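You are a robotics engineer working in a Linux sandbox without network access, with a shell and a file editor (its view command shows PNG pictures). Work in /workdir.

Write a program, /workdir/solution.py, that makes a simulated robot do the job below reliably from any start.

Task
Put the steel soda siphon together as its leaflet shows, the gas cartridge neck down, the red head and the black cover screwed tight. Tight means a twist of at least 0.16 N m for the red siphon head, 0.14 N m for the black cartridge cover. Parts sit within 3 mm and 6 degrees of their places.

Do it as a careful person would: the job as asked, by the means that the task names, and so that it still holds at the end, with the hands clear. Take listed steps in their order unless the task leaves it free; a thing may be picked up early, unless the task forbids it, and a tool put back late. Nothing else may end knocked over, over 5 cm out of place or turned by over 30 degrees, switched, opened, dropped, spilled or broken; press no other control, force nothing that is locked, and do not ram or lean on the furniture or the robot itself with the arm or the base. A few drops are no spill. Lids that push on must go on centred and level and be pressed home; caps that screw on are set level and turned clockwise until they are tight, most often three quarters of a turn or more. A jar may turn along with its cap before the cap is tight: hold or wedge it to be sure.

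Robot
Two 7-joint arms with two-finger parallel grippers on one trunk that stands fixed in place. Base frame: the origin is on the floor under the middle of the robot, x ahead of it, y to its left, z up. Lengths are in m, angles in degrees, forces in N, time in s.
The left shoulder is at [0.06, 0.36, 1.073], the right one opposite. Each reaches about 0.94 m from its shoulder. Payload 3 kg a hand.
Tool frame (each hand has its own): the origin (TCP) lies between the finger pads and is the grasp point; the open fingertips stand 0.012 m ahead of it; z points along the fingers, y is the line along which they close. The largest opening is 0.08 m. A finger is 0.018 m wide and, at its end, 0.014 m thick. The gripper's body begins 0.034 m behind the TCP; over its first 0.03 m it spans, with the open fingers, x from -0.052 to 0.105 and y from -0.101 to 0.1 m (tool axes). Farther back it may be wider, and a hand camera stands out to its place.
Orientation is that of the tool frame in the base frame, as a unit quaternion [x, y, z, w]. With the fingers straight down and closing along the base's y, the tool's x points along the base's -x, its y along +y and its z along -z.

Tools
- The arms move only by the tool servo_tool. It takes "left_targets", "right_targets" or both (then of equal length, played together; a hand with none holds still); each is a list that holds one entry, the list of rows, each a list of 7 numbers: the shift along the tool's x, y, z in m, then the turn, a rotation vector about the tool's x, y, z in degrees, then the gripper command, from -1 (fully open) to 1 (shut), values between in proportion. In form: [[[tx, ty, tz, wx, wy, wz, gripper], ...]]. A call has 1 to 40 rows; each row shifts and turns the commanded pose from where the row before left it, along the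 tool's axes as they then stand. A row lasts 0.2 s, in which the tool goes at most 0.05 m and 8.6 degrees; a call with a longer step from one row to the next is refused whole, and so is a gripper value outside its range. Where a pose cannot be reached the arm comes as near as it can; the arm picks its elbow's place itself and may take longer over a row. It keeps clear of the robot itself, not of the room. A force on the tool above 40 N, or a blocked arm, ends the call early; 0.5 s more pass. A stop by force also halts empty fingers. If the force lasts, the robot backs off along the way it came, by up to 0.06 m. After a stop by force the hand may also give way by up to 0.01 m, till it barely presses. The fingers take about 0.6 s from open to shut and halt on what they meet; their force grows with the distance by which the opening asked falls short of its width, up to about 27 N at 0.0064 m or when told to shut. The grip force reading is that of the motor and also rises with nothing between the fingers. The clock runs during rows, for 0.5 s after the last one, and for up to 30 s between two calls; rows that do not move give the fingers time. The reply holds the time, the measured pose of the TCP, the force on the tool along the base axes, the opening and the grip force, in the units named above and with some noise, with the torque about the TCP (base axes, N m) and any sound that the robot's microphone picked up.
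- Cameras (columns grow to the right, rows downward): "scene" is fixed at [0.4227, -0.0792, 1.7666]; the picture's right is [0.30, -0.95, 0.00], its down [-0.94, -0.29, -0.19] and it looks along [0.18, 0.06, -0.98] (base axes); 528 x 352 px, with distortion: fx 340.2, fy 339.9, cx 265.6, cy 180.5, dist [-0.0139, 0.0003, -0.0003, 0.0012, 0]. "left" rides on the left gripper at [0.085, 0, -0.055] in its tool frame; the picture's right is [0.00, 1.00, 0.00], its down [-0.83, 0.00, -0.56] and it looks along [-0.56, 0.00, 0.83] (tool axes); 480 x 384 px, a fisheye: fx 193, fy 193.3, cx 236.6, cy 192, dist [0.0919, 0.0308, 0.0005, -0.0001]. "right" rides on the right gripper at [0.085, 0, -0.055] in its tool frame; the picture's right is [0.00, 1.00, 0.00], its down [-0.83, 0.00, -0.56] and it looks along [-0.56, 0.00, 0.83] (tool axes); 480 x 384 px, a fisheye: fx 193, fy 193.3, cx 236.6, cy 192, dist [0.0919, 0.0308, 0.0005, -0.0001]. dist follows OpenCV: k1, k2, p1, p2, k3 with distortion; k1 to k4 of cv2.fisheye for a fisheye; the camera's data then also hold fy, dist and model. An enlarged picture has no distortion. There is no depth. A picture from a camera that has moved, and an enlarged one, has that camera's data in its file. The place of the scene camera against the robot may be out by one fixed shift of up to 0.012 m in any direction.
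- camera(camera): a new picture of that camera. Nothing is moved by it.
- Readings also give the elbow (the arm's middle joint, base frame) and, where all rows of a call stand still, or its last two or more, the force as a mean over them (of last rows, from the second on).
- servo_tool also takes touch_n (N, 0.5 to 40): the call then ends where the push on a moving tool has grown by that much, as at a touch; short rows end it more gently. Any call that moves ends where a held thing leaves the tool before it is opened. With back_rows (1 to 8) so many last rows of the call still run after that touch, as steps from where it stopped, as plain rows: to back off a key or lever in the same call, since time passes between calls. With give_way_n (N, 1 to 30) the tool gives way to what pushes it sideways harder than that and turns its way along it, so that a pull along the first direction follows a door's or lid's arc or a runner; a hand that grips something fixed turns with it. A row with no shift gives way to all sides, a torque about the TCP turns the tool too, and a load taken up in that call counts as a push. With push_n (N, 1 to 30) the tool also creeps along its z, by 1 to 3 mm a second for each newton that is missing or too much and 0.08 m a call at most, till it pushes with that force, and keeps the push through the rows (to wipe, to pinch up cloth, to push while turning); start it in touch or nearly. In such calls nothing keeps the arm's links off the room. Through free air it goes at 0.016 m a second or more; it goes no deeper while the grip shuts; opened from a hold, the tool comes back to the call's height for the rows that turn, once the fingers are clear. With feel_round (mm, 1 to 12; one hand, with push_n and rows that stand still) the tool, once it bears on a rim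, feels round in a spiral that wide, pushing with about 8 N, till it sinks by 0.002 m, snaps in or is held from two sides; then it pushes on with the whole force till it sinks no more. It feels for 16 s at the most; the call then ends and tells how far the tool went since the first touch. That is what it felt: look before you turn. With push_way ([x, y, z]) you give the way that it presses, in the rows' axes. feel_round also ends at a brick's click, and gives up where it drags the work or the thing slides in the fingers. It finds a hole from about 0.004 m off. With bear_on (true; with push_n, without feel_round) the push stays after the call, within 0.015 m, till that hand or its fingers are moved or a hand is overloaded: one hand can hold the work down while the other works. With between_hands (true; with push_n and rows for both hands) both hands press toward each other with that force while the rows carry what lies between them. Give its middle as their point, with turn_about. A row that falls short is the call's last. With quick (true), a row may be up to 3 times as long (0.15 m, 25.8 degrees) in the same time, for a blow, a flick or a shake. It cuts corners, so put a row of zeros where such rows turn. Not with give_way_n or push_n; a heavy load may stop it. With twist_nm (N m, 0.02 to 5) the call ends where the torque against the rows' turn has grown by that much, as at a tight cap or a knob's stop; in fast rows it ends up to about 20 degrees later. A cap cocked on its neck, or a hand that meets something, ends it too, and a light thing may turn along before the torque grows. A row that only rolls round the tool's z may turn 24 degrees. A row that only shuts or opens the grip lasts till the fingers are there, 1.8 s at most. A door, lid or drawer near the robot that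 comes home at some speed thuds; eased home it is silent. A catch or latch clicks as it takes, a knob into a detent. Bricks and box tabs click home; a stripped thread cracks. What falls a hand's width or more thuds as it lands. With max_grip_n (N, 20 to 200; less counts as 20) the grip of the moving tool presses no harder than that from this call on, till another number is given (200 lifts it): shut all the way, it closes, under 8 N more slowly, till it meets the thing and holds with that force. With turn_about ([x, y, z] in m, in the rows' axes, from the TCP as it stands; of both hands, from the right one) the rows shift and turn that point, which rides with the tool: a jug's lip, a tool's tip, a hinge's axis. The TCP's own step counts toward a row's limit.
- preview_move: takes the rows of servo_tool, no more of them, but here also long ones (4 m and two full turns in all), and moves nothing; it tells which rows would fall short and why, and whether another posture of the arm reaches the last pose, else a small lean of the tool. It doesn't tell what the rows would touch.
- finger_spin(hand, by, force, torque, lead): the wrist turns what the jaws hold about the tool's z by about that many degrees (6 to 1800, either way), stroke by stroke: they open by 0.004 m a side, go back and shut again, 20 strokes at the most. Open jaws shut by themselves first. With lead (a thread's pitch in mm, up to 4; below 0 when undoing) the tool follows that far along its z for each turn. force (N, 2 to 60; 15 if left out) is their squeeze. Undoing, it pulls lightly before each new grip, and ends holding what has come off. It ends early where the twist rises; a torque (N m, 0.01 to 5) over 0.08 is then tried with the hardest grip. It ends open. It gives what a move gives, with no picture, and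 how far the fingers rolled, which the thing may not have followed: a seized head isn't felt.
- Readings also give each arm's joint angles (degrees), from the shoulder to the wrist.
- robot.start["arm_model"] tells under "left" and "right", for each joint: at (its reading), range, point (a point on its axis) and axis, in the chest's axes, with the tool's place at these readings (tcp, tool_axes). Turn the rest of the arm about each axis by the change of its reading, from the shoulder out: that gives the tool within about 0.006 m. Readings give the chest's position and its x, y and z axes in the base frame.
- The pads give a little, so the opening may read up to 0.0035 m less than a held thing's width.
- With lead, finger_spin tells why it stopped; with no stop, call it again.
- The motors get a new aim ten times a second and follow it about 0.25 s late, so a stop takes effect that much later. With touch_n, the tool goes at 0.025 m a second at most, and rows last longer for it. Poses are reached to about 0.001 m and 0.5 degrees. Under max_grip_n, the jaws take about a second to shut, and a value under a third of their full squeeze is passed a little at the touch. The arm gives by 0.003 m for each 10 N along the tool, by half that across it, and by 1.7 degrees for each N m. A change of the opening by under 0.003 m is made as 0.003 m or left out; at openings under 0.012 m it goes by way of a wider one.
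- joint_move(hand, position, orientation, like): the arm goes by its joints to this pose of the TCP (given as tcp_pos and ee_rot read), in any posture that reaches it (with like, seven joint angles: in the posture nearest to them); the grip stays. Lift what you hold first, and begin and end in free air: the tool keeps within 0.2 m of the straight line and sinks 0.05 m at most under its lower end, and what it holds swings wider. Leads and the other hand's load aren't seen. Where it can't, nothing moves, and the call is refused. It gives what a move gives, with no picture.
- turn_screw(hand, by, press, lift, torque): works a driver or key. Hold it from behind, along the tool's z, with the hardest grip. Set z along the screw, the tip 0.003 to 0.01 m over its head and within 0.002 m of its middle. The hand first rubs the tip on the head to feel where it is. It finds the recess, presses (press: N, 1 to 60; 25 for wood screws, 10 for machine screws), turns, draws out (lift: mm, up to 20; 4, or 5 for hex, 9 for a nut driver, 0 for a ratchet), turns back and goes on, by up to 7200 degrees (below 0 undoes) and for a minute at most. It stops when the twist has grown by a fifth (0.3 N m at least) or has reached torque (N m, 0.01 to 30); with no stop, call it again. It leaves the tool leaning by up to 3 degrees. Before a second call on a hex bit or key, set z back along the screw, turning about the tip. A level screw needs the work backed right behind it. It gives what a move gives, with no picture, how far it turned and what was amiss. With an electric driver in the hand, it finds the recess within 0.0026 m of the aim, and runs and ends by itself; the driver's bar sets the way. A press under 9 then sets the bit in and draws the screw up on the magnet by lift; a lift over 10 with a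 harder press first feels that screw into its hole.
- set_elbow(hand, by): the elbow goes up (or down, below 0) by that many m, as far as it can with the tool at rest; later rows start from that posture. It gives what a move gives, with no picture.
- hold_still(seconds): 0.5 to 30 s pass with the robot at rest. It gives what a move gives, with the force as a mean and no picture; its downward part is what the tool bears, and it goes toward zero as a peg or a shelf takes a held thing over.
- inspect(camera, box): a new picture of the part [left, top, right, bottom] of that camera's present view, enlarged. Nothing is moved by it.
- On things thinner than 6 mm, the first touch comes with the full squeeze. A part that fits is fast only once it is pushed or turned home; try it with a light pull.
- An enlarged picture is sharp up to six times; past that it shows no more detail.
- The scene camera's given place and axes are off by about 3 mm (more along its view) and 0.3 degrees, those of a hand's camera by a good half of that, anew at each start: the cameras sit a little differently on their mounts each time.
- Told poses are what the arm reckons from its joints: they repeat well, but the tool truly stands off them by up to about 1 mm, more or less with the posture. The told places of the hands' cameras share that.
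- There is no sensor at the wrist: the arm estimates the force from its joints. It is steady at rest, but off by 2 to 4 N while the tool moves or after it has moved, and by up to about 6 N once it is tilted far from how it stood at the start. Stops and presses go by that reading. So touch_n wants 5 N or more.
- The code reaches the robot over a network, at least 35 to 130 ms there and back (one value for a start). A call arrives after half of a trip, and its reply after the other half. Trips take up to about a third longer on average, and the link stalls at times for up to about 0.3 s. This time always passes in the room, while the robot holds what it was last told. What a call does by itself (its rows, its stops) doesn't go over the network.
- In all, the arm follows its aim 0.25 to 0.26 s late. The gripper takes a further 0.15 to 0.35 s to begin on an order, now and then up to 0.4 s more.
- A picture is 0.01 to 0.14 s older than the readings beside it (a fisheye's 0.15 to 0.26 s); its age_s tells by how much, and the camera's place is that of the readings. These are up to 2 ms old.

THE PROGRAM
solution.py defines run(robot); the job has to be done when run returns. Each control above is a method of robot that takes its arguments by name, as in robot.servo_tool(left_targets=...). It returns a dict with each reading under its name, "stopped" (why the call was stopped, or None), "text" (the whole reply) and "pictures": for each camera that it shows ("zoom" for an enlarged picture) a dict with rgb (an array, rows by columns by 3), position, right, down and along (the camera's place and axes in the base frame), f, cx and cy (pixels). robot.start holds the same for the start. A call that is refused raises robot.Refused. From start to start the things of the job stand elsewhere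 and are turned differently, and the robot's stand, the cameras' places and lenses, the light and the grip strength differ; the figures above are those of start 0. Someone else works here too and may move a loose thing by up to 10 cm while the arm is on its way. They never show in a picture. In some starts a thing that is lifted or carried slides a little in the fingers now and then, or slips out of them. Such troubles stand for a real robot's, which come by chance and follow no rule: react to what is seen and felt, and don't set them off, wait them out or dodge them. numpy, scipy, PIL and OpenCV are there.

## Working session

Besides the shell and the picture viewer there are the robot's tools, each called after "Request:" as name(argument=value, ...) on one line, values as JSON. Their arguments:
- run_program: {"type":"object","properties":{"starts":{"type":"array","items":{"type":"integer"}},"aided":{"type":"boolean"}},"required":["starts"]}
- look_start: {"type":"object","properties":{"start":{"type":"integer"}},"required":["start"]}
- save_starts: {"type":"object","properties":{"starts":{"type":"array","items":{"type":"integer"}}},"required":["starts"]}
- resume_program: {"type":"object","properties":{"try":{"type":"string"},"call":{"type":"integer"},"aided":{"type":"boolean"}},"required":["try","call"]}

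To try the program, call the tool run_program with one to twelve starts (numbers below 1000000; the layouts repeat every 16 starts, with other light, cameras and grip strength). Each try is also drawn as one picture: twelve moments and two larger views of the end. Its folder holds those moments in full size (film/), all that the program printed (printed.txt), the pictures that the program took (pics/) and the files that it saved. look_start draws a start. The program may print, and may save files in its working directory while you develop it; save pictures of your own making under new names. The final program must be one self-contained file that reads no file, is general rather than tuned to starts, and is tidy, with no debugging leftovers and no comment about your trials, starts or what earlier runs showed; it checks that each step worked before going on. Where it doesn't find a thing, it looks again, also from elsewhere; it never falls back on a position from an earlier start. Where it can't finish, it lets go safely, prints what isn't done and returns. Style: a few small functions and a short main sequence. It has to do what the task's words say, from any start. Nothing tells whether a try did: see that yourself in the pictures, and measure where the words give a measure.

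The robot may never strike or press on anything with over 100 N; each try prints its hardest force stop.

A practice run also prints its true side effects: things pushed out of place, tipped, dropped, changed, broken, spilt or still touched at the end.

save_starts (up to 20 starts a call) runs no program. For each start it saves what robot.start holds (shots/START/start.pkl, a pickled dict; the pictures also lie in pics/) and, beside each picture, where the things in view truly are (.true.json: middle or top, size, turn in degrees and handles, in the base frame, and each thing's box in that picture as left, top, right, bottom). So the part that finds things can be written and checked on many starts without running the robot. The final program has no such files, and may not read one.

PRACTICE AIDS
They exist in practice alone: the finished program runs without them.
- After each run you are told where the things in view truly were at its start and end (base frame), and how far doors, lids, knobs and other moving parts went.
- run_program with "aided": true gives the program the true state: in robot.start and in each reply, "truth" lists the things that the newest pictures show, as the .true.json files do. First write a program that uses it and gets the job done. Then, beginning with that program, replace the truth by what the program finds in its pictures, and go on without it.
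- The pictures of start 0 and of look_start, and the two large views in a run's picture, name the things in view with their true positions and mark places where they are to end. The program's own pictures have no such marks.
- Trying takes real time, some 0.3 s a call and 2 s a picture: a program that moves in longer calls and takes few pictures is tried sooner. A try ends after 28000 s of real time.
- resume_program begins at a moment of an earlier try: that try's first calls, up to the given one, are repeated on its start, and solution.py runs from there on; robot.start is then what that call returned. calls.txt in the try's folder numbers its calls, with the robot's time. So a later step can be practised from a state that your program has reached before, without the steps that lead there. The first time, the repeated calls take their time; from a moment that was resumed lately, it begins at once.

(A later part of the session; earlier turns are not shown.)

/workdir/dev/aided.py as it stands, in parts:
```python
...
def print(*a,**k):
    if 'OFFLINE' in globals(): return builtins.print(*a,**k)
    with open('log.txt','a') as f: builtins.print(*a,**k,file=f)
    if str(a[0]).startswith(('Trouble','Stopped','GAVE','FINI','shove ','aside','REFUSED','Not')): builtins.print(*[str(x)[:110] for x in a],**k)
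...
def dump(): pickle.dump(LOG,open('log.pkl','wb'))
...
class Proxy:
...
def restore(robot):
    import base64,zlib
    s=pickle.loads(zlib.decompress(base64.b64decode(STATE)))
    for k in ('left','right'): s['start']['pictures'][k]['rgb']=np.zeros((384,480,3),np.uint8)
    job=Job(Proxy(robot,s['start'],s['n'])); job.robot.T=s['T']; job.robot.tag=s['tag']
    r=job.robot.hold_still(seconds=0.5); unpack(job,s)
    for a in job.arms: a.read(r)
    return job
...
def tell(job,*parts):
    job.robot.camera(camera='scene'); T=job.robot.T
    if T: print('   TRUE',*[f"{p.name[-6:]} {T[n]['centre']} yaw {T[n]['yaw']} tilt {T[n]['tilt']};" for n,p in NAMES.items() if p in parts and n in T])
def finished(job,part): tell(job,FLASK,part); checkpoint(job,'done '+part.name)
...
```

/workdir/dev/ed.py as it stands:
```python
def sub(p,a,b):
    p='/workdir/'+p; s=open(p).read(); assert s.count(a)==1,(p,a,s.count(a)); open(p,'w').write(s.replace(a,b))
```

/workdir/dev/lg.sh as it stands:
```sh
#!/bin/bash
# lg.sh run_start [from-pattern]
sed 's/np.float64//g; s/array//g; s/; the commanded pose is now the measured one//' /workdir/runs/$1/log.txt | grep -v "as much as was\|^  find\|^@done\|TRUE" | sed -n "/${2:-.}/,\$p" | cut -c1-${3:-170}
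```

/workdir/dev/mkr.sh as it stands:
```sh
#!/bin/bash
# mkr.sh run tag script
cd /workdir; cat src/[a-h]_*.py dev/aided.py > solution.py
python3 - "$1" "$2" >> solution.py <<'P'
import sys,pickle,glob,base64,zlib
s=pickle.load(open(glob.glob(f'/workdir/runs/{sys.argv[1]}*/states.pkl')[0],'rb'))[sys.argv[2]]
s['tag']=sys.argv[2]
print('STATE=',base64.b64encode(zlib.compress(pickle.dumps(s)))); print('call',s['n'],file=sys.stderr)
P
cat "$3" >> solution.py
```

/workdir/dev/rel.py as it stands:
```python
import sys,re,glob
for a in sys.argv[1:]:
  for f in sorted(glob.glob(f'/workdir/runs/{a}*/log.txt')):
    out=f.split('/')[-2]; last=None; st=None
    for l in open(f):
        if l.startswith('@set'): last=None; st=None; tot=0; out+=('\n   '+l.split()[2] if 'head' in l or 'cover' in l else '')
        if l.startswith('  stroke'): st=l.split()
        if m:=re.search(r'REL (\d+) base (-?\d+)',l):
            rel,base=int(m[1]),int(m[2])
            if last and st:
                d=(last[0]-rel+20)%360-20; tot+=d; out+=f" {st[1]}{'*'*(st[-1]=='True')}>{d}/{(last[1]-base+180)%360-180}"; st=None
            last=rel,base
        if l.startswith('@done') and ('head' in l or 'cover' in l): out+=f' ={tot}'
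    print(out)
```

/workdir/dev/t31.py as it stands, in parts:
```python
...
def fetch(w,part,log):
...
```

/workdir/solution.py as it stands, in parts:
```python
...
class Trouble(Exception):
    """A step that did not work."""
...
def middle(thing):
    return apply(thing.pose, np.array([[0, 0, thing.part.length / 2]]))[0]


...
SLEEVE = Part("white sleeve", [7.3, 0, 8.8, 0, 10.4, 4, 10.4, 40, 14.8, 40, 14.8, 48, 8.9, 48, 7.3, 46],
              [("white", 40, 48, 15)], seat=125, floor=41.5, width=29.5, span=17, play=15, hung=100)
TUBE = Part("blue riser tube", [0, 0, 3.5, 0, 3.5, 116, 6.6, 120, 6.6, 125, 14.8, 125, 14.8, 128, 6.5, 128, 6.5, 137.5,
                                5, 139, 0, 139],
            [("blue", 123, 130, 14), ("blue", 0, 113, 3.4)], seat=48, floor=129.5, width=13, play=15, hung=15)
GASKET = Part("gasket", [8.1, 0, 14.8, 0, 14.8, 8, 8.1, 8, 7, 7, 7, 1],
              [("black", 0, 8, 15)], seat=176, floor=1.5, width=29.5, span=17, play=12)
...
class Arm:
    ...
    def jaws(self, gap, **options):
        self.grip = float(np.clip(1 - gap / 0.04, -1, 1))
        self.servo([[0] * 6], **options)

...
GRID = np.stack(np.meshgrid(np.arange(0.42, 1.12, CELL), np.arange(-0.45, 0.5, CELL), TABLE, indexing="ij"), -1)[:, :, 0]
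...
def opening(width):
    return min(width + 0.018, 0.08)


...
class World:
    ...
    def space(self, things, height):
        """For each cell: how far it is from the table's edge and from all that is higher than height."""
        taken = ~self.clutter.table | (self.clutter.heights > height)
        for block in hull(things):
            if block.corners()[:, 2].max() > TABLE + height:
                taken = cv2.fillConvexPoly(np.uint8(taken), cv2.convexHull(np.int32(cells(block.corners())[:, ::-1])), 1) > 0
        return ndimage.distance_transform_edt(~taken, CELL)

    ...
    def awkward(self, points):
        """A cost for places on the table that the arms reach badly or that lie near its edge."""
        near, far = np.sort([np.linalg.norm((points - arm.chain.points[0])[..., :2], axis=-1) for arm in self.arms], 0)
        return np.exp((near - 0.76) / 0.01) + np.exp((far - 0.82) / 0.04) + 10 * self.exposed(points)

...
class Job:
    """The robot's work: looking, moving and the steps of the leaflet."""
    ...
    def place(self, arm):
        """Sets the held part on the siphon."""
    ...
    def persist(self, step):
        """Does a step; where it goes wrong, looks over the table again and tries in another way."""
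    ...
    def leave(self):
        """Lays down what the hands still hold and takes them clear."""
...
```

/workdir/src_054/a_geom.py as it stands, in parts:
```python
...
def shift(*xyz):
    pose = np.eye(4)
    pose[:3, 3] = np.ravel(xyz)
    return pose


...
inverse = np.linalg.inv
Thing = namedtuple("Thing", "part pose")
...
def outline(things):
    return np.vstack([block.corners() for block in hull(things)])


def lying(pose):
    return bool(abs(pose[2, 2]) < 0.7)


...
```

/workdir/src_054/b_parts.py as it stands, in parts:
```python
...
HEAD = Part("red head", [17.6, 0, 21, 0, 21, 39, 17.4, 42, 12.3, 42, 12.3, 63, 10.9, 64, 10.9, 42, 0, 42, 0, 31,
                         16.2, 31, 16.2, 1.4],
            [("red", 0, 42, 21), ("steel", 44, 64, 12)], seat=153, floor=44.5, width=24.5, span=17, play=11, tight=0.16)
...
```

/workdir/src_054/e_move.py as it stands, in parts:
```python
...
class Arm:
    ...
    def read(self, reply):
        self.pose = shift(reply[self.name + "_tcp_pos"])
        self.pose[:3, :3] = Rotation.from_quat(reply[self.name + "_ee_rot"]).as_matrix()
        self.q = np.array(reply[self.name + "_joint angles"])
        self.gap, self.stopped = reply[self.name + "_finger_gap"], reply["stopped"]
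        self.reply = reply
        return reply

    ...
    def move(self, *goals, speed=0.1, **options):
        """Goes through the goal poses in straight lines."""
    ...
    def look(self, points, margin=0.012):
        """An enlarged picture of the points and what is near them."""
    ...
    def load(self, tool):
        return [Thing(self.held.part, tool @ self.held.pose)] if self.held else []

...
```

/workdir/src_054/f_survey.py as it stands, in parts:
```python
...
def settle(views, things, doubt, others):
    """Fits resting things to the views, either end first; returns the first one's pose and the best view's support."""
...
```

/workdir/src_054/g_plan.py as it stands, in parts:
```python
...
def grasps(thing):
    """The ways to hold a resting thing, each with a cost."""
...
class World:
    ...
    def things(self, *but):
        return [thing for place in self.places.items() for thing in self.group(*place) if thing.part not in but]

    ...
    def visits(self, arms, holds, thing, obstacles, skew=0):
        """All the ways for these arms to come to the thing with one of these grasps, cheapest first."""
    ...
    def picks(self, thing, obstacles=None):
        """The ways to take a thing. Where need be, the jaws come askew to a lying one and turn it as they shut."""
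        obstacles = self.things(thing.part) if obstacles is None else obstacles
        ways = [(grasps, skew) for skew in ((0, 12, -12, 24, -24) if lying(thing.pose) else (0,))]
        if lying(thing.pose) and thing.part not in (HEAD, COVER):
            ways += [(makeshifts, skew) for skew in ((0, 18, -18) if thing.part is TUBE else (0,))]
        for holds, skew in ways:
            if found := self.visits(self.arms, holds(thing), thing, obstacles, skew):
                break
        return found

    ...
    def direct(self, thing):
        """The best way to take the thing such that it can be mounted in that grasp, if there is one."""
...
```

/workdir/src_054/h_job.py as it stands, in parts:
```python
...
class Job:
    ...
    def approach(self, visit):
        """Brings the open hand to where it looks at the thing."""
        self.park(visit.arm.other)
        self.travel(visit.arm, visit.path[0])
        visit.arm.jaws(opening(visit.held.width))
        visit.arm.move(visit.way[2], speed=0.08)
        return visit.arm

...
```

Request:
run_program(starts=[97,98,99,100,104,105,106,109], aided=true)

```text
start 97: the program ran to its end; ended at 1003 s after 597 calls; force stops 0; side effects: none; picture: runs/054_start97/film.png
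truly, at the start (base frame, m): steel siphon flask middle [0.741, 0.052, 0.822], turned -168.0 degrees; white level sleeve middle [0.758, 0.164, 0.864], turned -95.0 degrees; blue riser tube middle [0.814, 0.159, 0.824], turned -95.0 degrees; siphon gasket middle [0.743, 0.256, 0.744], turned 14.0 degrees; brass gas valve middle [0.631, -0.097, 0.756], turned 44.0 degrees; gas cartridge middle [0.886, 0.183, 0.773], turned 83.0 degrees; red siphon head middle [0.624, 0.079, 0.772], turned -74.0 degrees; black cartridge cover middle [0.878, 0.05, 0.756], turned 33.0 degrees; empanada middle [0.697, 0.375, 0.759], turned -86.0 degrees; empanada middle [0.78, 0.375, 0.759], turned -93.0 degrees; baking tray middle [0.775, 0.375, 0.745], turned -90.0 degrees; tube holder middle [0.786, 0.161, 0.81], turned -95.0 degrees; cartridge holder middle [0.755, -0.065, 0.753], turned -90.0 degrees; empanada box left front ear middle [0.646, 0.542, 0.741], turned to -0.0 degrees (shut 90.0, open 0.0); empanada box inner wall middle [0.775, 0.493, 0.741], turned to 0.0 degrees (shut 90.0, open 0.0); empanada box wall top middle [0.775, 0.518, 0.741], turned to -0.0 degrees (shut 90.0, open 0.0)
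truly, at the end (base frame, m): steel siphon flask middle [0.659, 0.186, 0.822], turned 70.0 degrees; white level sleeve middle [0.659, 0.186, 0.889], turned 123.0 degrees; blue riser tube middle [0.659, 0.186, 0.858], turned 134.0 degrees; siphon gasket middle [0.659, 0.186, 0.92], turned -97.0 degrees; brass gas valve middle [0.659, 0.186, 0.951], turned 10.0 degrees; gas cartridge middle [0.659, 0.185, 0.98], turned 9.0 degrees; red siphon head middle [0.661, 0.185, 0.925], turned 151.0 degrees; black cartridge cover middle [0.659, 0.186, 0.984], turned -151.0 degrees
truly, parts that move: empanada box left front ear turns from 90 (shut) to 0 (open) degrees: -0 at the start, -0 to -0 on the way, -0 at the end; empanada box inner wall turns from 90 (shut) to 0 (open) degrees: 0 at the start, 0 to 0 on the way, 0 at the end; empanada box wall top turns from 90 (shut) to 0 (open) degrees: -0 at the start, -0 to -0 on the way, -0 at the end; empanada box front wall turns from 90 (shut) to 0 (open) degrees: -0 at the start, -0 to -0 on the way, -0 at the end
aside black cover left -135 0.032 3.98
FINISHED

start 98: the program ran to its end; ended at 1287 s after 822 calls; force stops 0; side effects: none; picture: runs/054_start98/film.png
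truly, at the start (base frame, m): steel siphon flask middle [0.715, 0.042, 0.822], turned -87.0 degrees; white level sleeve middle [0.747, 0.194, 0.864], turned -105.0 degrees; blue riser tube middle [0.801, 0.179, 0.824], turned -105.0 degrees; siphon gasket middle [0.798, 0.075, 0.744], turned 173.0 degrees; brass gas valve middle [0.603, 0.257, 0.756], turned 75.0 degrees; gas cartridge middle [0.854, 0.07, 0.773], turned 26.0 degrees; red siphon head middle [0.605, 0.128, 0.76], turned -144.0 degrees; black cartridge cover middle [0.803, -0.068, 0.756], turned 179.0 degrees; cartridge holder middle [0.705, -0.065, 0.753], turned -90.0 degrees; empanada middle [0.647, 0.375, 0.759], turned -86.0 degrees; empanada box left front ear middle [0.596, 0.542, 0.741], turned to -0.0 degrees (shut 90.0, open 0.0); empanada middle [0.73, 0.375, 0.759], turned -93.0 degrees; baking tray middle [0.725, 0.375, 0.745], turned -90.0 degrees
truly, at the end (base frame, m): steel siphon flask middle [0.652, 0.184, 0.822], turned 122.0 degrees; brass gas valve middle [0.653, 0.184, 0.951], turned 37.0 degrees; gas cartridge middle [0.654, 0.183, 0.98], turned 15.0 degrees; red siphon head middle [0.653, 0.181, 0.925], turned 104.0 degrees; black cartridge cover middle [0.652, 0.184, 0.984], turned -69.0 degrees; empanada box left front ear middle [0.596, 0.542, 0.741], turned to -0.0 degrees (shut 90.0, open 0.0); empanada middle [0.647, 0.375, 0.759], turned -86.0 degrees
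truly, parts that move: empanada box left front ear turns from 90 (shut) to 0 (open) degrees: -0 at the start, -0 to -0 on the way, -0 at the end; empanada box inner wall turns from 90 (shut) to 0 (open) degrees: 0 at the start, 0 to 0 on the way, 0 at the end; empanada box wall top turns from 90 (shut) to 0 (open) degrees: -0 at the start, -0 to -0 on the way, -0 at the end; empanada box front wall turns from 90 (shut) to 0 (open) degrees: -0 at the start, -0 to -0 on the way, -0 at the end
Trouble: stopped in row 12 (left hand): the held thing left the tool; the commanded pose is now the measured one
Trouble: the gasket does not go in
Trouble: stopped in row 6 (right hand): the held thing left the tool; the commanded pose is now the measured one
Trouble: stopped in row 13 (right hand): the held thing left the tool; the commanded pose is now the measured one
aside black cover right 90 0.032 0.96
FINISHED

start 99: the program ran to its end; ended at 1091 s after 677 calls; force stops 0; side effects: none; picture: runs/054_start99/film.png
truly, at the start (base frame, m): steel siphon flask middle [0.677, 0.096, 0.822], turned 23.0 degrees; white level sleeve middle [0.733, 0.208, 0.864], turned -89.0 degrees; blue riser tube middle [0.789, 0.209, 0.824], turned -89.0 degrees; siphon gasket middle [0.751, -0.095, 0.744], turned -176.0 degrees; brass gas valve middle [0.811, 0.074, 0.756], turned 162.0 degrees; gas cartridge middle [0.783, 0.025, 0.773], turned 71.0 degrees; red siphon head middle [0.547, 0.13, 0.76], turned -171.0 degrees; black cartridge cover middle [0.605, 0.236, 0.756], turned 65.0 degrees; empanada middle [0.597, 0.425, 0.759], turned -86.0 degrees; cartridge holder middle [0.655, -0.015, 0.753], turned -90.0 degrees; empanada middle [0.68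, 0.425, 0.759], turned -93.0 degrees; baking tray middle [0.675, 0.425, 0.745], turned -90.0 degrees
truly, at the end (base frame, m): steel siphon flask middle [0.567, 0.036, 0.822], turned -132.0 degrees; white level sleeve middle [0.567, 0.036, 0.889], turned 86.0 degrees; blue riser tube middle [0.567, 0.036, 0.858], turned 128.0 degrees; siphon gasket middle [0.566, 0.036, 0.92], turned 72.0 degrees; brass gas valve middle [0.566, 0.037, 0.951], turned 1.0 degrees; gas cartridge middle [0.567, 0.036, 0.98], turned -10.0 degrees; red siphon head middle [0.564, 0.036, 0.925], turned 9.0 degrees; black cartridge cover middle [0.567, 0.036, 0.984], turned -9.0 degrees; empanada middle [0.597, 0.425, 0.759], turned -86.0 degrees; empanada box left front ear middle [0.546, 0.592, 0.741], turned to -0.0 degrees (shut 90.0, open 0.0)
truly, parts that move: empanada box inner wall turns from 90 (shut) to 0 (open) degrees: 0 at the start, 0 to 0 on the way, 0 at the end; empanada box left front ear turns from 90 (shut) to 0 (open) degrees: -0 at the start, -0 to -0 on the way, -0 at the end; empanada box wall top turns from 90 (shut) to 0 (open) degrees: -0 at the start, -0 to -0 on the way, -0 at the end; empanada box front wall turns from 90 (shut) to 0 (open) degrees: -0 at the start, -0 to -0 on the way, -0 at the end
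Trouble: the gasket is not where it was
Trouble: stopped in row 18 (right hand): the held thing left the tool; the commanded pose is now the measured one
FINISHED

start 100: the program ran to its end; ended at 1196 s after 703 calls; force stops 0; side effects: none; picture: runs/054_start100/film.png
truly, at the start (base frame, m): steel siphon flask middle [0.758, -0.093, 0.822], turned -93.0 degrees; white level sleeve middle [0.69, 0.036, 0.864], turned -61.0 degrees; blue riser tube middle [0.739, 0.062, 0.824], turned -61.0 degrees; siphon gasket middle [0.568, 0.03, 0.744], turned 82.0 degrees; brass gas valve middle [0.872, 0.007, 0.756], turned -16.0 degrees; gas cartridge middle [0.561, -0.055, 0.773], turned 160.0 degrees; red siphon head middle [0.609, -0.143, 0.76], turned -93.0 degrees; black cartridge cover middle [0.797, -0.175, 0.756], turned 177.0 degrees; empanada middle [0.647, 0.225, 0.759], turned -86.0 degrees; empanada middle [0.73, 0.225, 0.759], turned -93.0 degrees; baking tray middle [0.725, 0.225, 0.745], turned -90.0 degrees; tube holder middle [0.714, 0.049, 0.81], turned -61.0 degrees; empanada middle [0.813, 0.225, 0.759], turned -88.0 degrees; empanada box inner wall middle [0.725, 0.343, 0.741], turned to 0.0 degrees (shut 90.0, open 0.0); empanada box wall top middle [0.725, 0.368, 0.741], turned to -0.0 degrees (shut 90.0, open 0.0); empanada box left front ear middle [0.596, 0.392, 0.741], turned to -0.0 degrees (shut 90.0, open 0.0)
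truly, at the end (base frame, m): steel siphon flask middle [0.617, 0.099, 0.822], turned 103.0 degrees; brass gas valve middle [0.618, 0.098, 0.951], turned -122.0 degrees; gas cartridge middle [0.619, 0.098, 0.98], turned 105.0 degrees; red siphon head middle [0.615, 0.1, 0.925], turned -22.0 degrees; black cartridge cover middle [0.617, 0.099, 0.984], turned -116.0 degrees; empanada box left front ear middle [0.596, 0.392, 0.741], turned to -0.0 degrees (shut 90.0, open 0.0); empanada box left side middle [0.596, 0.493, 0.741], turned to 0.0 degrees (shut 90.0, open 0.0)
truly, parts that move: empanada box inner wall turns from 90 (shut) to 0 (open) degrees: 0 at the start, 0 to 0 on the way, 0 at the end; empanada box wall top turns from 90 (shut) to 0 (open) degrees: -0 at the start, -0 to -0 on the way, -0 at the end; empanada box left front ear turns from 90 (shut) to 0 (open) degrees: -0 at the start, -0 to -0 on the way, -0 at the end; empanada box front wall turns from 90 (shut) to 0 (open) degrees: -0 at the start, -0 to -0 on the way, -0 at the end; empanada box left side turns from 90 (shut) to 0 (open) degrees: 0 at the start, 0 to 0 on the way, 0 at the end; empanada box right front ear turns from 90 (shut) to 0 (open) degrees: -0 at the start, -0 to -0 on the way, -0 at the end
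Trouble: the brass valve is not where it was
FINISHED

start 104: the program ran to its end; ended at 1155 s after 700 calls; force stops 0; side effects: none; picture: runs/054_start104/film.png
truly, at the start (base frame, m): steel siphon flask middle [0.814, -0.147, 0.822], turned -171.0 degrees; white level sleeve middle [0.728, 0.085, 0.864], turned -125.0 degrees; blue riser tube middle [0.774, 0.054, 0.824], turned -125.0 degrees; siphon gasket middle [0.56, -0.157, 0.744], turned 108.0 degrees; brass gas valve middle [0.666, -0.045, 0.756], turned -84.0 degrees; gas cartridge middle [0.582, 0.065, 0.773], turned -132.0 degrees; red siphon head middle [0.602, -0.066, 0.76], turned -91.0 degrees; black cartridge cover middle [0.638, -0.226, 0.756], turned -92.0 degrees; empanada middle [0.647, 0.225, 0.759], turned -86.0 degrees; cartridge holder middle [0.705, -0.215, 0.753], turned -90.0 degrees; tube holder middle [0.751, 0.069, 0.81], turned -125.0 degrees; empanada middle [0.73, 0.225, 0.759], turned -93.0 degrees; baking tray middle [0.725, 0.225, 0.745], turned -90.0 degrees; empanada middle [0.813, 0.225, 0.759], turned -88.0 degrees; empanada box left front ear middle [0.596, 0.392, 0.741], turned to -0.0 degrees (shut 90.0, open 0.0)
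truly, at the end (base frame, m): steel siphon flask middle [0.769, -0.107, 0.822], turned -31.0 degrees; brass gas valve middle [0.769, -0.107, 0.951], turned -177.0 degrees; gas cartridge middle [0.77, -0.108, 0.98], turned 120.0 degrees; red siphon head middle [0.772, -0.108, 0.925], turned 158.0 degrees; black cartridge cover middle [0.769, -0.107, 0.984], turned 27.0 degrees; empanada box left front ear middle [0.596, 0.392, 0.741], turned to -0.0 degrees (shut 90.0, open 0.0); empanada box left side middle [0.596, 0.493, 0.741], turned to 0.0 degrees (shut 90.0, open 0.0)
truly, parts that move: empanada box left front ear turns from 90 (shut) to 0 (open) degrees: -0 at the start, -0 to -0 on the way, -0 at the end; empanada box inner wall turns from 90 (shut) to 0 (open) degrees: 0 at the start, 0 to 0 on the way, 0 at the end; empanada box wall top turns from 90 (shut) to 0 (open) degrees: -0 at the start, -0 to -0 on the way, -0 at the end; empanada box front wall turns from 90 (shut) to 0 (open) degrees: -0 at the start, -0 to -0 on the way, -0 at the end; empanada box left side turns from 90 (shut) to 0 (open) degrees: 0 at the start, 0 to 0 on the way, 0 at the end; empanada box right front ear turns from 90 (shut) to 0 (open) degrees: -0 at the start, -0 to -0 on the way, -0 at the end
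Trouble: stopped in row 7 (right hand): the held thing left the tool; the commanded pose is now the measured one
Trouble: stopped in row 10 (right hand): the held thing left the tool; the commanded pose is now the measured one
FINISHED

start 105: the program ran to its end; ended at 1053 s after 641 calls; force stops 0; side effects: none; picture: runs/054_start105/film.png
truly, at the start (base frame, m): steel siphon flask middle [0.758, -0.04, 0.822], turned 73.0 degrees; white level sleeve middle [0.778, 0.074, 0.864], turned -85.0 degrees; blue riser tube middle [0.834, 0.079, 0.824], turned -85.0 degrees; siphon gasket middle [0.765, -0.241, 0.744], turned 148.0 degrees; brass gas valve middle [0.644, -0.178, 0.756], turned 51.0 degrees; gas cartridge middle [0.84, -0.196, 0.773], turned -147.0 degrees; red siphon head middle [0.662, 0.024, 0.772], turned -91.0 degrees; black cartridge cover middle [0.776, -0.136, 0.756], turned 14.0 degrees; empanada middle [0.647, 0.275, 0.759], turned -86.0 degrees; empanada middle [0.73, 0.275, 0.759], turned -93.0 degrees; baking tray middle [0.725, 0.275, 0.745], turned -90.0 degrees; empanada middle [0.813, 0.275, 0.759], turned -88.0 degrees; empanada box inner wall middle [0.725, 0.393, 0.741], turned to 0.0 degrees (shut 90.0, open 0.0); tube holder middle [0.806, 0.076, 0.81], turned -85.0 degrees; empanada box left front ear middle [0.596, 0.442, 0.741], turned to -0.0 degrees (shut 90.0, open 0.0); empanada box wall top middle [0.725, 0.418, 0.741], turned to -0.0 degrees (shut 90.0, open 0.0)
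truly, at the end (base frame, m): steel siphon flask middle [0.697, 0.133, 0.822], turned -79.0 degrees; brass gas valve middle [0.698, 0.132, 0.951], turned -36.0 degrees; gas cartridge middle [0.698, 0.132, 0.98], turned 166.0 degrees; red siphon head middle [0.698, 0.13, 0.925], turned 116.0 degrees; black cartridge cover middle [0.697, 0.133, 0.984], turned 86.0 degrees; empanada box left front ear middle [0.596, 0.442, 0.741], turned to -0.0 degrees (shut 90.0, open 0.0); empanada box left side middle [0.596, 0.543, 0.741], turned to 0.0 degrees (shut 90.0, open 0.0)
truly, parts that move: empanada box inner wall turns from 90 (shut) to 0 (open) degrees: 0 at the start, 0 to 0 on the way, 0 at the end; empanada box left front ear turns from 90 (shut) to 0 (open) degrees: -0 at the start, -0 to -0 on the way, -0 at the end; empanada box wall top turns from 90 (shut) to 0 (open) degrees: -0 at the start, -0 to -0 on the way, -0 at the end; empanada box left side turns from 90 (shut) to 0 (open) degrees: 0 at the start, 0 to 0 on the way, 0 at the end; empanada box front wall turns from 90 (shut) to 0 (open) degrees: -0 at the start, -0 to -0 on the way, -0 at the end; empanada box right front ear turns from 90 (shut) to 0 (open) degrees: -0 at the start, -0 to -0 on the way, -0 at the end
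Trouble: stopped in row 8 (left hand): the held thing left the tool; the commanded pose is now the measured one
FINISHED

start 106: the program ran to its end; ended at 1016 s after 618 calls; force stops 0; side effects: none; picture: runs/054_start106/film.png
truly, at the start (base frame, m): steel siphon flask middle [0.668, 0.15, 0.822], turned -179.0 degrees; white level sleeve middle [0.792, 0.255, 0.864], turned -115.0 degrees; blue riser tube middle [0.843, 0.231, 0.824], turned -115.0 degrees; siphon gasket middle [0.627, 0.253, 0.744], turned 12.0 degrees; brass gas valve middle [0.772, 0.053, 0.756], turned 7.0 degrees; gas cartridge middle [0.827, 0.108, 0.773], turned 13.0 degrees; red siphon head middle [0.646, -0.093, 0.76], turned -121.0 degrees; black cartridge cover middle [0.649, 0.036, 0.756], turned 103.0 degrees; empanada middle [0.697, 0.425, 0.759], turned -86.0 degrees; tube holder middle [0.817, 0.243, 0.81], turned -115.0 degrees; empanada middle [0.78, 0.425, 0.759], turned -93.0 degrees; baking tray middle [0.775, 0.425, 0.745], turned -90.0 degrees; empanada middle [0.863, 0.425, 0.759], turned -88.0 degrees; cartridge holder middle [0.755, -0.015, 0.753], turned -90.0 degrees; empanada box inner wall middle [0.775, 0.543, 0.741], turned to 0.0 degrees (shut 90.0, open 0.0); empanada box left front ear middle [0.646, 0.592, 0.741], turned to -0.0 degrees (shut 90.0, open 0.0)
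truly, at the end (base frame, m): steel siphon flask middle [0.686, 0.212, 0.822], turned 55.0 degrees; brass gas valve middle [0.686, 0.212, 0.951], turned 43.0 degrees; red siphon head middle [0.684, 0.21, 0.925], turned 56.0 degrees; black cartridge cover middle [0.686, 0.212, 0.984], turned -158.0 degrees
truly, parts that move: empanada box inner wall turns from 90 (shut) to 0 (open) degrees: 0 at the start, 0 to 0 on the way, 0 at the end; empanada box left front ear turns from 90 (shut) to 0 (open) degrees: -0 at the start, -0 to -0 on the way, -0 at the end; empanada box wall top turns from 90 (shut) to 0 (open) degrees: -0 at the start, -0 to -0 on the way, -0 at the end; empanada box front wall turns from 90 (shut) to 0 (open) degrees: -0 at the start, -0 to -0 on the way, -0 at the end
Trouble: stopped in row 10 (left hand): the held thing left the tool; the commanded pose is now the measured one
FINISHED

start 109: the program ran to its end; ended at 1426 s after 827 calls; force stops 0; side effects: none; picture: runs/054_start109/film.png
truly, at the start (base frame, m): steel siphon flask middle [0.716, -0.044, 0.822], turned 89.0 degrees; white level sleeve middle [0.762, 0.111, 0.864], turned -95.0 degrees; blue riser tube middle [0.818, 0.106, 0.824], turned -95.0 degrees; siphon gasket middle [0.62, 0.113, 0.744], turned 41.0 degrees; brass gas valve middle [0.623, -0.009, 0.756], turned -142.0 degrees; gas cartridge middle [0.532, 0.006, 0.773], turned 73.0 degrees; red siphon head middle [0.832, -0.005, 0.76], turned -108.0 degrees; black cartridge cover middle [0.792, -0.161, 0.756], turned 168.0 degrees; empanada middle [0.647, 0.275, 0.759], turned -86.0 degrees; empanada middle [0.73, 0.275, 0.759], turned -93.0 degrees; tube holder middle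 [0.79, 0.109, 0.81], turned -95.0 degrees; baking tray middle [0.725, 0.275, 0.745], turned -90.0 degrees; empanada middle [0.813, 0.275, 0.759], turned -88.0 degrees; empanada box inner wall middle [0.725, 0.393, 0.741], turned to 0.0 degrees (shut 90.0, open 0.0); cartridge holder middle [0.705, -0.165, 0.753], turned -90.0 degrees; empanada box wall top middle [0.725, 0.418, 0.741], turned to -0.0 degrees (shut 90.0, open 0.0)
truly, at the end (base frame, m): steel siphon flask middle [0.677, 0.132, 0.822], turned 168.0 degrees; white level sleeve middle [0.677, 0.131, 0.889], turned -38.0 degrees; blue riser tube middle [0.676, 0.131, 0.858], turned 14.0 degrees; siphon gasket middle [0.676, 0.132, 0.92], turned 116.0 degrees; brass gas valve middle [0.677, 0.132, 0.951], turned 18.0 degrees; gas cartridge middle [0.676, 0.133, 0.98], turned -151.0 degrees; red siphon head middle [0.674, 0.133, 0.925], turned -29.0 degrees; black cartridge cover middle [0.677, 0.132, 0.984], turned 45.0 degrees; empanada box left front ear middle [0.596, 0.442, 0.741], turned to -0.0 degrees (shut 90.0, open 0.0); empanada box left side middle [0.596, 0.543, 0.741], turned to 0.0 degrees (shut 90.0, open 0.0)
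truly, parts that move: empanada box inner wall turns from 90 (shut) to 0 (open) degrees: 0 at the start, 0 to 0 on the way, 0 at the end; empanada box wall top turns from 90 (shut) to 0 (open) degrees: -0 at the start, -0 to -0 on the way, -0 at the end; empanada box left front ear turns from 90 (shut) to 0 (open) degrees: -0 at the start, -0 to -0 on the way, -0 at the end; empanada box left side turns from 90 (shut) to 0 (open) degrees: 0 at the start, 0 to 0 on the way, 0 at the end; empanada box front wall turns from 90 (shut) to 0 (open) degrees: -0 at the start, -0 to -0 on the way, -0 at the end
Trouble: the fingers met something on the way
Trouble: the fingers met something on the way
Trouble: stopped in row 7 (left hand): the held thing left the tool; the commanded pose is now the measured one
FINISHED
```

```bash
cd /workdir; python3 dev/rel.py 054 | cut -c1-170; grep -h "  stroke" runs/054_start97/log.txt | tr '\n' ';'; echo; dev/lg.sh 054_start98 . 140 | grep -B12 -A12 "does not go in"
```

```text
054_start100
   head 245>261/0 237>251/1 237>252/0 246>260/2 52*>51/3 6*>5/2 15*>0/10 29*>-1/28 62*>0/62 =1079
   cover 274>277/2 263>267/1 263>270/1 260>264/4 3*>1/1 3*>1/3 20*>-1/17 1*>1/1 6*>-1/3 22*>0/24 =1079
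054_start104
   head 255>267/0 238>251/1 239>252/0 238>252/0 62*>57/6 56*>0/39 78*>0/67 =1079
   cover 256>269/1 239>253/0 239>253/1 239>252/0 52*>53/2 19*>-1/20 15*>1/13 6*>0/6 20*>0/18 45*>0/47 =1080
054_start105
   head 246>260/1 246>257/3 61*>67/-3 245>258/2 235*>231/17 24*>3/15 20*>5/17 18*>0/8 17*>0/13 =1081
   cover 258>266/2 63*>65/0 266>278/2 256>266/3 47*>49/-1 191*>156/33 7*>0/0 44*>0/40 =1080
054_start106
   head 247>260/2 246>264/4 236>250/2 236>249/3 54*>56/1 17*>1/18 25*>0/23 22*>-1/11 18*>1/12 =1080
   cover 252>268/2 261>270/0 243>250/2 250>259/2 47*>33/14 18*>0/2 27*>0/9 46*>0/22 =1080
054_start109
   head 275>276/2 265>271/1 265>268/1 246*>252/0 18*>9/9 29*>3/18 18*>1/11 =1080
   cover 260>269/2 260>270/0 259>271/1 241>250/2 248>20/-120 11*>-1/6 70*>0/71 256>1/-98 22*>-1/19 10*>0/0 3*>0/-2 =1079
054_start97
   head 245>262/0 237>250/2 237>250/2 237>250/2 68*>65/7 20*>4/5 13*>-1/0 7*>0/1 16*>1/12 48*>-1/37 =1080
   cover 255>260/1 272>277/2 262>269/1 260>262/8 34*>12/5 10*>0/7 44*>0/31 =1080
054_start98
   head 261>270/2 261>268/1 261>268/3 260>258/4 41*>17/19 52*>-1/38 73*>0/58 =1080
   cover 264>267/2 255>258/2 263>270/2 262>267/2 35*>18/14 1*>-1/-3 7*>1/4 6*>0/-5 13*>0/6 =1080
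054_start99
   head 260>268/1 260>270/2 260>268/2 242>248/4 20*>15/5 43*>10/17 18*>1/17 =1080
   cover 263>268/1 264>270/1 34*>35/0 263>267/2 263>237/34 18*>3/5 12*>0/7 63*>0/57 =1080
  stroke 245 245 245 False;  stroke 237 236 481 False;  stroke 237 237 718 False;  stroke 237 237 955 False;  stroke 68 68 1024 True;  stroke 20 20 1043 True;  stroke 13 13 1056 True;  stroke 7 7 1063 True;  stroke 16 16 1079 True;  stroke 48 48 1127 True;  stroke 255 255 255 False;  stroke 272 272 527 False;  stroke 262 262 788 False;  stroke 260 260 1049 False;  stroke 34 34 1082 True;  stroke 10 10 1093 True;  stroke 44 44 1137 True;
  press 15 -0.5 [-2.0, 4.2, 15.3]
  press 28 -0.4 [-4.4, 6.3, 28.6]
  shoves flask now 13.5 best [14.86] 114
fetch gasket left lean -30 5.89
  close 0.8 [-0.27 -2.3   0.  ]
  gap 0.0233 14.5
  getaway [0.8  0.08 0.76] [ 0.    0.    0.12 -0.03  0.02  0.2  -0.03  0.02  0.2 ] 11.9 10.7
  load [0.48 0.47 0.52 0.39 0.25 0.45 0.27] 3.9 [ 4.97  0.03 -0.54]
  vantage [ 0.   -0.04  0.    0.  ] 0.91
  siphon 0.52 [-0.   -0.21 -1.08]
  load [0.54 0.54 0.35 0.36 0.43 0.33 0.44] 0.1 [ 0.37 -0.06  0.96]
  set at 14.1 [ 0.27 -0.77] True
Trouble: the gasket does not go in
SURVEY errors  flask 2/0 valve 1/0 ridge 2/0  head 4/1 cover 1/0 holder 6
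@survey3 call 311
  vantage [ 0.   -0.04  0.   20.  ] 0.99
  siphon 0.66 [ 1.22 -0.07 -0.51]
  load [0.34 0.62 0.61 0.38 0.43 0.37 0.39] 9.2 [ 0.32 -0.   -0.41]
  set at 11.7 [1.04 0.02] True
@set gasket call 330
  top 0.9 [-1.82  0.95 -4.15] 1.2 
  press 15 4.6 [-0.3, 2.6, 14.5]
  press 28 -0.7 [-3.3, 5.3, 27.8]
  shoves flask now 9.3 best [9.45] 133
fetch red head right lean 60 2.82
```

```bash
cd /workdir; dev/lg.sh 054_start109 . 140 | grep -B4 -A3 "met something" | cut -c1-130; dev/lg.sh 050_start77 . 140 | grep -B3 -A1 "met something" | cut -c1-130; grep -n "STOP" runs/054_start109/log.txt | cut -c1-160
```

```text
  press 28 0.4 [-6.2, -0.5, 28.3]
  shoves flask now 10.7 best [11.72] 240
fetch red head right lean -90 4.36
  close 0.7 [1.14 1.72 0.  ]
Trouble: the fingers met something on the way
SURVEY errors  flask 4/0 valve 0/0 ridge 1/0  head 3/0 cover 1/1 holder 4
@survey2 call 291
  shoves flask now 11.4 best [12.84] 195
fetch red head right lean -90 4.21
  close 0.69 [0.4  0.25 0.  ]
Trouble: the fingers met something on the way
SURVEY errors  flask 3/0 valve 1/0 ridge 1/0  head 5/0 cover 2/1 holder 4
@survey3 call 345
  shoves flask now 11.7 best [11.93] 225
  press 28 0.4 [-2.2, 3.9, 27.6]
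fetch red head right lean -90 4.39
  close 0.65 [-0.16  1.01  0.  ]
Trouble: the fingers met something on the way
SURVEY errors  flask 2/0 valve 2/0 ridge 1/0  head 2/1 cover 2/1 holder 1
@survey2 call 269
fetch red head right lean -90 4.87
  close 0.64 [-0.58  0.07  0.  ]
Trouble: the fingers met something on the way
SURVEY errors  flask 2/0 valve 1/0 ridge 2/0  head 3/0 cover 1/1 holder 1
95:STOP 357 servo_tool stopped in row 7 (left hand): the held thing left the tool; the commanded pose is now the measured one
```

```bash
cd /workdir; python3 - <<'E'
import pickle
s=pickle.load(open('runs/054_start109/states.pkl','rb')); print({k:v['n'] for k,v in s.items()})
E
sed -n 232,252p runs/054_start109/calls.txt | cut -c1-200; ls runs/054_start109 runs/054_start109/pics | head -20
```

```text
{'survey1': 59, 'set white sleeve': 117, 'done white sleeve': 134, 'set blue riser tube': 170, 'done blue riser tube': 187, 'set gasket': 219, 'done gasket': 236, 'survey2': 291, 'survey3': 345, 'survey4': 410, 'set red head': 460, 'done red head': 560, 'set brass valve': 604, 'done brass valve': 619, 'set gas cartridge': 646, 'done gas cartridge': 661, 'set black cover': 695, 'done black cover': 823}
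232 372.6 s servo_tool
233 373.6 s servo_tool
234 374.8 s servo_tool
235 376.0 s servo_tool
236 376.1 s camera
237 390.9 s joint_move
238 392.9 s joint_move
239 394.1 s servo_tool
240 396.7 s servo_tool
241 397.8 s hold_still
242 397.9 s inspect
243 401.1 s servo_tool
244 402.2 s hold_still
245 403.3 s hold_still
246 404.5 s servo_tool
247 406.7 s servo_tool
248 409.2 s servo_tool
249 411.2 s joint_move
250 413.0 s joint_move
251 414.9 s joint_move
252 416.8 s joint_move
runs/054_start109:
calls.txt
film
film.png
log.pkl
log.txt
pics
printed.txt
solution.py
states.pkl
survey1.pkl
survey2.pkl
survey3.pkl
survey4.pkl

runs/054_start109/pics:
000_left.json
000_left.png
000_right.json
000_right.png
```

```bash
cd /workdir; cat > dev/r15.py <<'E'
def run(robot):
    job=restore(robot); r=job.robot; w=job.world
    v=w.direct(Thing(HEAD,w.places[HEAD])); arm=job.approach(v); P=builtins.print
    thing=Thing(HEAD,w.places.pop(HEAD)); view=arm.look(outline([thing])); seen,support=settle([view],[thing],4,w.things())
    pose = shift(arm.pose[:3, 3] - view.tool[:3, 3]) @ seen @ inverse(thing.pose) @ v.way[3]
    P('plan q',v.path[2].round(),v.path[3].round(),'now',arm.q,'z',pose[:3,2],'x',pose[:3,0],arm.reply[arm.name+'_force'])
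    arm.move(pose @ shift(0, 0, -0.035), pose, speed=0.025, touch_n=8)
    P(arm.reply['text'][:900]); P('err',(inverse(pose)@arm.pose)[:3,3]*1000,arm.q)
    arm.read(r.hold_still(seconds=1)); P('err',(inverse(pose)@arm.pose)[:3,3]*1000,arm.reply[arm.name+'_force'])
    r.camera(camera='right'); r.camera(camera='scene'); r.inspect(camera='left',box=[100,50,380,330])
E
dev/mkr.sh 054_start109 "done gasket" dev/r15.py
```

```text
call 236
```

Request:
resume_program(try="054_start109", call=236, aided=true)

```text
start 109: the program ran to its end; ended at 392 s after 12 calls; force stops 0; side effects: none; picture: runs/055_start109/film.png
truly, at the start (base frame, m): steel siphon flask middle [0.716, -0.044, 0.822], turned 89.0 degrees; white level sleeve middle [0.762, 0.111, 0.864], turned -95.0 degrees; blue riser tube middle [0.818, 0.106, 0.824], turned -95.0 degrees; siphon gasket middle [0.62, 0.113, 0.744], turned 41.0 degrees; brass gas valve middle [0.623, -0.009, 0.756], turned -142.0 degrees; gas cartridge middle [0.532, 0.006, 0.773], turned 73.0 degrees; red siphon head middle [0.832, -0.005, 0.76], turned -108.0 degrees; black cartridge cover middle [0.792, -0.161, 0.756], turned 168.0 degrees; empanada middle [0.647, 0.275, 0.759], turned -86.0 degrees; empanada middle [0.73, 0.275, 0.759], turned -93.0 degrees; tube holder middle [0.79, 0.109, 0.81], turned -95.0 degrees; baking tray middle [0.725, 0.275, 0.745], turned -90.0 degrees; empanada middle [0.813, 0.275, 0.759], turned -88.0 degrees; empanada box inner wall middle [0.725, 0.393, 0.741], turned to 0.0 degrees (shut 90.0, open 0.0); cartridge holder middle [0.705, -0.165, 0.753], turned -90.0 degrees; empanada box wall top middle [0.725, 0.418, 0.741], turned to -0.0 degrees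 (shut 90.0, open 0.0)
truly, at the end (base frame, m): steel siphon flask middle [0.598, -0.205, 0.822], turned 90.0 degrees; white level sleeve middle [0.598, -0.205, 0.889], turned -128.0 degrees; blue riser tube middle [0.598, -0.205, 0.858], turned -121.0 degrees; siphon gasket middle [0.598, -0.205, 0.92], turned -19.0 degrees; brass gas valve middle [0.623, -0.009, 0.756], turned -142.0 degrees; gas cartridge middle [0.532, 0.006, 0.773], turned 73.0 degrees; red siphon head middle [0.833, -0.008, 0.76], turned -104.0 degrees; black cartridge cover middle [0.792, -0.161, 0.756], turned 168.0 degrees; tube holder middle [0.79, 0.109, 0.81], turned -95.0 degrees; cartridge holder middle [0.705, -0.165, 0.753], turned -90.0 degrees; soda siphon leaflet middle [1.048, 0.001, 0.873], turned -91.0 degrees; empanada middle [0.813, 0.275, 0.759], turned -88.0 degrees; empanada middle [0.73, 0.275, 0.759], turned -93.0 degrees; baking tray middle [0.725, 0.275, 0.745], turned -90.0 degrees; empanada middle [0.647, 0.275, 0.759], turned -86.0 degrees; empanada box inner wall middle [0.725, 0.393, 0.741], turned to 0.0 degrees (shut 90.0, open 0.0)
truly, parts that move: empanada box inner wall turns from 90 (shut) to 0 (open) degrees: 0 at the start, 0 to 0 on the way, 0 at the end; empanada box wall top turns from 90 (shut) to 0 (open) degrees: -0 at the start, -0 to -0 on the way, -0 at the end; empanada box left front ear turns from 90 (shut) to 0 (open) degrees: -0 at the start, -0 to -0 on the way, -0 at the end; empanada box left side turns from 90 (shut) to 0 (open) degrees: 0 at the start, 0 to 0 on the way, 0 at the end; empanada box front wall turns from 90 (shut) to 0 (open) degrees: -0 at the start, -0 to -0 on the way, -0 at the end
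plan q [27. 61. -4. 64. 15. 41. 58.] [27. 74. -4. 49. 14. 43. 59.] now [27.5 61.2 -5.  64.  16.  41.  56.6] z [ 0.19  0.2  -0.96] x [-0.74  0.67  0.  ] [-0.8, 0.9, 0.9]
time: 389.9
left_tcp_pos: [0.42, 0.4393, 1.1399]
left_ee_rot: [0.001, 1.0, 0.0, -0.001]
left_force: [-0.9, 0.8, 1.2]
left_torque: [-0.09, 0.06, 0.0]
left_finger_gap: 0.0473
left_gripper_force: 0.0
left_joint angles: [-3.6, -34.7, -7.3, 141.4, -4.3, 73.2, -8.5]
left_elbow: [-0.053, 0.3629, 1.379]
right_tcp_pos: [0.8081, -0.0053, 0.7829]
right_ee_rot: [0.358, 0.924, 0.129, 0.047]
right_force: [-0.4, 0.0, 0.9]
right_torque: [0.09, -0.18, -0.04]
right_finger_gap: 0.042
right_gripper_force: 0.0
right_joint angles: [27.2, 70.2, -4.9, 53.0, 15.6, 43.1, 58.4]
right_elbow: [0.3519, -0.218, 1.1029]
right joints allow a turn about the tool's z of: [70.0, -290.0]
chest position: [0.0, 0.0, 1.0729]
chest axes: [[1.0, 0.0, 0.0], [0.0, 1.0, 0.0], [0.0, 0.0, 1.0]]
stopped in row 11 (right hand): the force on the tool changed by as much as was asked; the commanded pose now lies on the row's line, as far 
err [  0.35   0.5  -19.68] [27.2 70.2 -4.9 53.  15.6 43.1 58.4]
err [  0.34   0.86 -20.41] [-0.7, 0.7, 0.0]
```

```bash
cd /workdir; python3 - <<'E'
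import sys; sys.path.insert(0,'dev')
from ed import sub
sub('src/g_plan.py','''        ways = [(grasps, skew) for skew in ((0, 12, -12, 24, -24) if lying(thing.pose) else (0,))]
''','''        most = 0 if not lying(thing.pose) else 12 if thing.part is HEAD else 24
        ways = [(grasps, skew) for skew in (0, 12, -12, 24, -24) if abs(skew) <= most]
''')
E
grep "^fetch red\|^shove\|^aside" runs/054_start109/log.txt runs/050_start77/log.txt | cut -c1-120; cd dev; cat > t43.py <<'E'
from t31 import *
for f in sys.argv[1:]:
    job,s=load('/workdir/runs/'+f,'done gasket'); w=job.world; log=[]; th=Thing(HEAD,w.places[HEAD])
    for skew in (0,12,-12,24,-24):
        v=w.visits(w.arms,grasps(th),th,w.things(HEAD),skew); log.append(f'{skew}:{len(v)}'+(f'/{v[0].cost:.1f}' if v else ''))
    ok=fetch(w,HEAD,log); print(f,ok,*log)
E
python3 t43.py 054_start109 050_start77 053_start93 047_start61
```

```text
runs/054_start109/log.txt:shove flask right 0 [-0.06 -0.04  0.01] [-0.12 -0.08  0.01] 0.09
runs/054_start109/log.txt:shove flask left 0 [ 0.   -0.04  0.01] [ 0.   -0.08  0.01] 0.06
runs/054_start109/log.txt:fetch red head right lean -90 4.36
runs/054_start109/log.txt:fetch red head right lean -90 4.21
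runs/054_start109/log.txt:fetch red head left lean 60 5.51
runs/054_start109/log.txt:shove tube holder left -15 [-0.07 -0.02  0.01] [-0.14 -0.04  0.01] 0.55
runs/054_start109/log.txt:fetch red head left lean 45 5.15
runs/054_start109/log.txt:shove tube holder left 0 [0.07 0.02 0.01] [0.14 0.04 0.01] 0.09
runs/054_start109/log.txt:shove flask right 15 [0.03 0.17 0.05] [0.06 0.34 0.05] 0.69
runs/050_start77/log.txt:shove flask right 0 [-0.06 -0.04  0.01] [-0.12 -0.08  0.01] 0.09
runs/050_start77/log.txt:fetch red head right lean -90 4.39
runs/050_start77/log.txt:fetch red head right lean -90 4.87
runs/050_start77/log.txt:fetch red head right lean -75 5.45
runs/050_start77/log.txt:aside black cover right -90 0.032 3.86
054_start109 True 0:0 12:0 -12:0 24:0 -24:4/2.3 tube [-6.  4.] r-75/2.8
050_start77 True 0:0 12:0 -12:0 24:0 -24:4/2.4 flask[ 6. 28.] tube [0. 4.] r-75/2.9
053_start93 True 0:0 12:0 -12:0 24:0 -24:4/2.2 flask[ 2. -4.] tube [-8.  4.] r-75/2.7
047_start61 True 0:0 12:0 -12:0 24:0 -24:4/2.3 tube [-8.  4.] r-75/2.7
```

```bash
cd /workdir; for f in runs/04[2-8]*/log.txt runs/05[034]*/log.txt; do awk -v f=$(basename $(dirname $f)) '/^fetch|^aside|^shove /{p=$2" "$3} /^STOP.*left the tool/{print p}' $f; done | sed 's/ left$//; s/ right$//' | sort | uniq -c; cat dev/m6.py; cat dev/m7.py
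```

```text
      5 black cover
     10 brass valve
      4 flask
      5 gas cartridge
      4 gasket
      6 red head
def run(robot):
    job=Job(Proxy(robot)); w=job.world; rng=np.random.default_rng(1)
    try:
        for a in job.arms: a.calibrate()
        job.survey()
        for rnd in range(3):
            for part in (VALVE,CARTRIDGE,COVER,HEAD,GASKET):
                try:
                    if part not in w.places: continue
                    picks=w.picks(Thing(part,w.places[part]))
                    if not picks: print('NOPICK',part.name,middle(Thing(part,w.places[part]))); continue
                    arm=job.pick(picks[0])
                    sp=w.space(w.things(),0); cost=-np.minimum(sp,0.07)-0.3*np.minimum(w.clutter.inland,0.2)+0.01*w.awkward(GRID); spot=GRID.reshape(-1,3)[cost.argmin()]
                    now=middle(arm.load(arm.pose)[0]); arm.move(shift(*(spot-now)[:2],0)@arm.pose,speed=0.08)
                    th=arm.load(arm.pose)[0]; arm.jaws(opening(part)); arm.held=None; job.robot.hold_still(seconds=3)
                    job.robot.T.clear(); job.robot.camera(camera='scene'); t=[v for n,v in job.robot.T.items() if NAMES.get(n) is part]
                    print('DROP',part.name,'axis z',round(th.pose[2,2],2),'from',middle(th),'to',t and (np.array(t[0]['centre']),t[0]['tilt'],'dist',round(float(np.linalg.norm((t[0]['centre']-middle(th))[:2])),3)))
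                    job.survey()
                except Trouble as e:
                    print('Trouble',e)
                    for a in job.arms: job.steady(a); a.jaws(0.08); a.held=None
                    job.survey()
        print('FINISHED')
    except Trouble as e: print('GAVE UP',e)
    finally: dump()
def run(robot):
    job=Job(Proxy(robot)); arm=job.arms[0]
    arm.move(shift(-0.05,0,0.12)@arm.pose)
    q=arm.q.copy(); sign=1
    for j in (0,6):
      for d in (3,6,10,20,40):
        end=arm.q.copy(); end[j]+=d*sign; sign=-sign; p=arm.chain.links(end[None])[2][0]; t=arm.reply['time']; p0=arm.pose
        arm.read(robot.joint_move(hand='left',position=p[:3,3].tolist(),like=end.tolist(),orientation=Rotation.from_matrix(p[:3,:3]).as_quat().tolist()))
        builtins.print(j,d,round(arm.reply['time']-t,2),round(np.linalg.norm((arm.pose-p0)[:3,3]),3),np.abs(arm.q-end).max().round(1),end=' | ')
```

```bash
cd /workdir; cat > dev/m8.py <<'E'
def run(robot):
    job=Job(Proxy(robot)); todo=[SLEEVE,TUBE]; place=job.place
    def faulty(arm):
        part=arm.held.part
        if part in todo:
            todo.remove(part); w=job.world
            sp=w.space(w.things(),0); cost=-np.minimum(sp,0.06)-0.3*np.minimum(w.clutter.inland,0.16)+0.01*w.awkward(GRID); spot=GRID.reshape(-1,3)[cost.argmin()]
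            now=middle(arm.load(arm.pose)[0]); arm.move(shift(*(spot-now)[:2],0)@arm.pose,speed=0.08)
            arm.jaws(opening(part.width)); job.robot.hold_still(seconds=2); tell(job,part); raise Trouble('own drop')
        return place(arm)
    job.place=faulty
    try:
        job.persist(job.prepare)
        while job.to_do[0] is not GASKET:
            job.persist(job.mount); job.persist(job.put_back); finished(job,job.world.mounted[-1])
    except Trouble as e: print('Stopped',e)
    job.leave(); print('FINISHED'); dump()
E
cat src/[a-h]_*.py dev/aided.py dev/m8.py > solution.py
```

```text
(no output)
```

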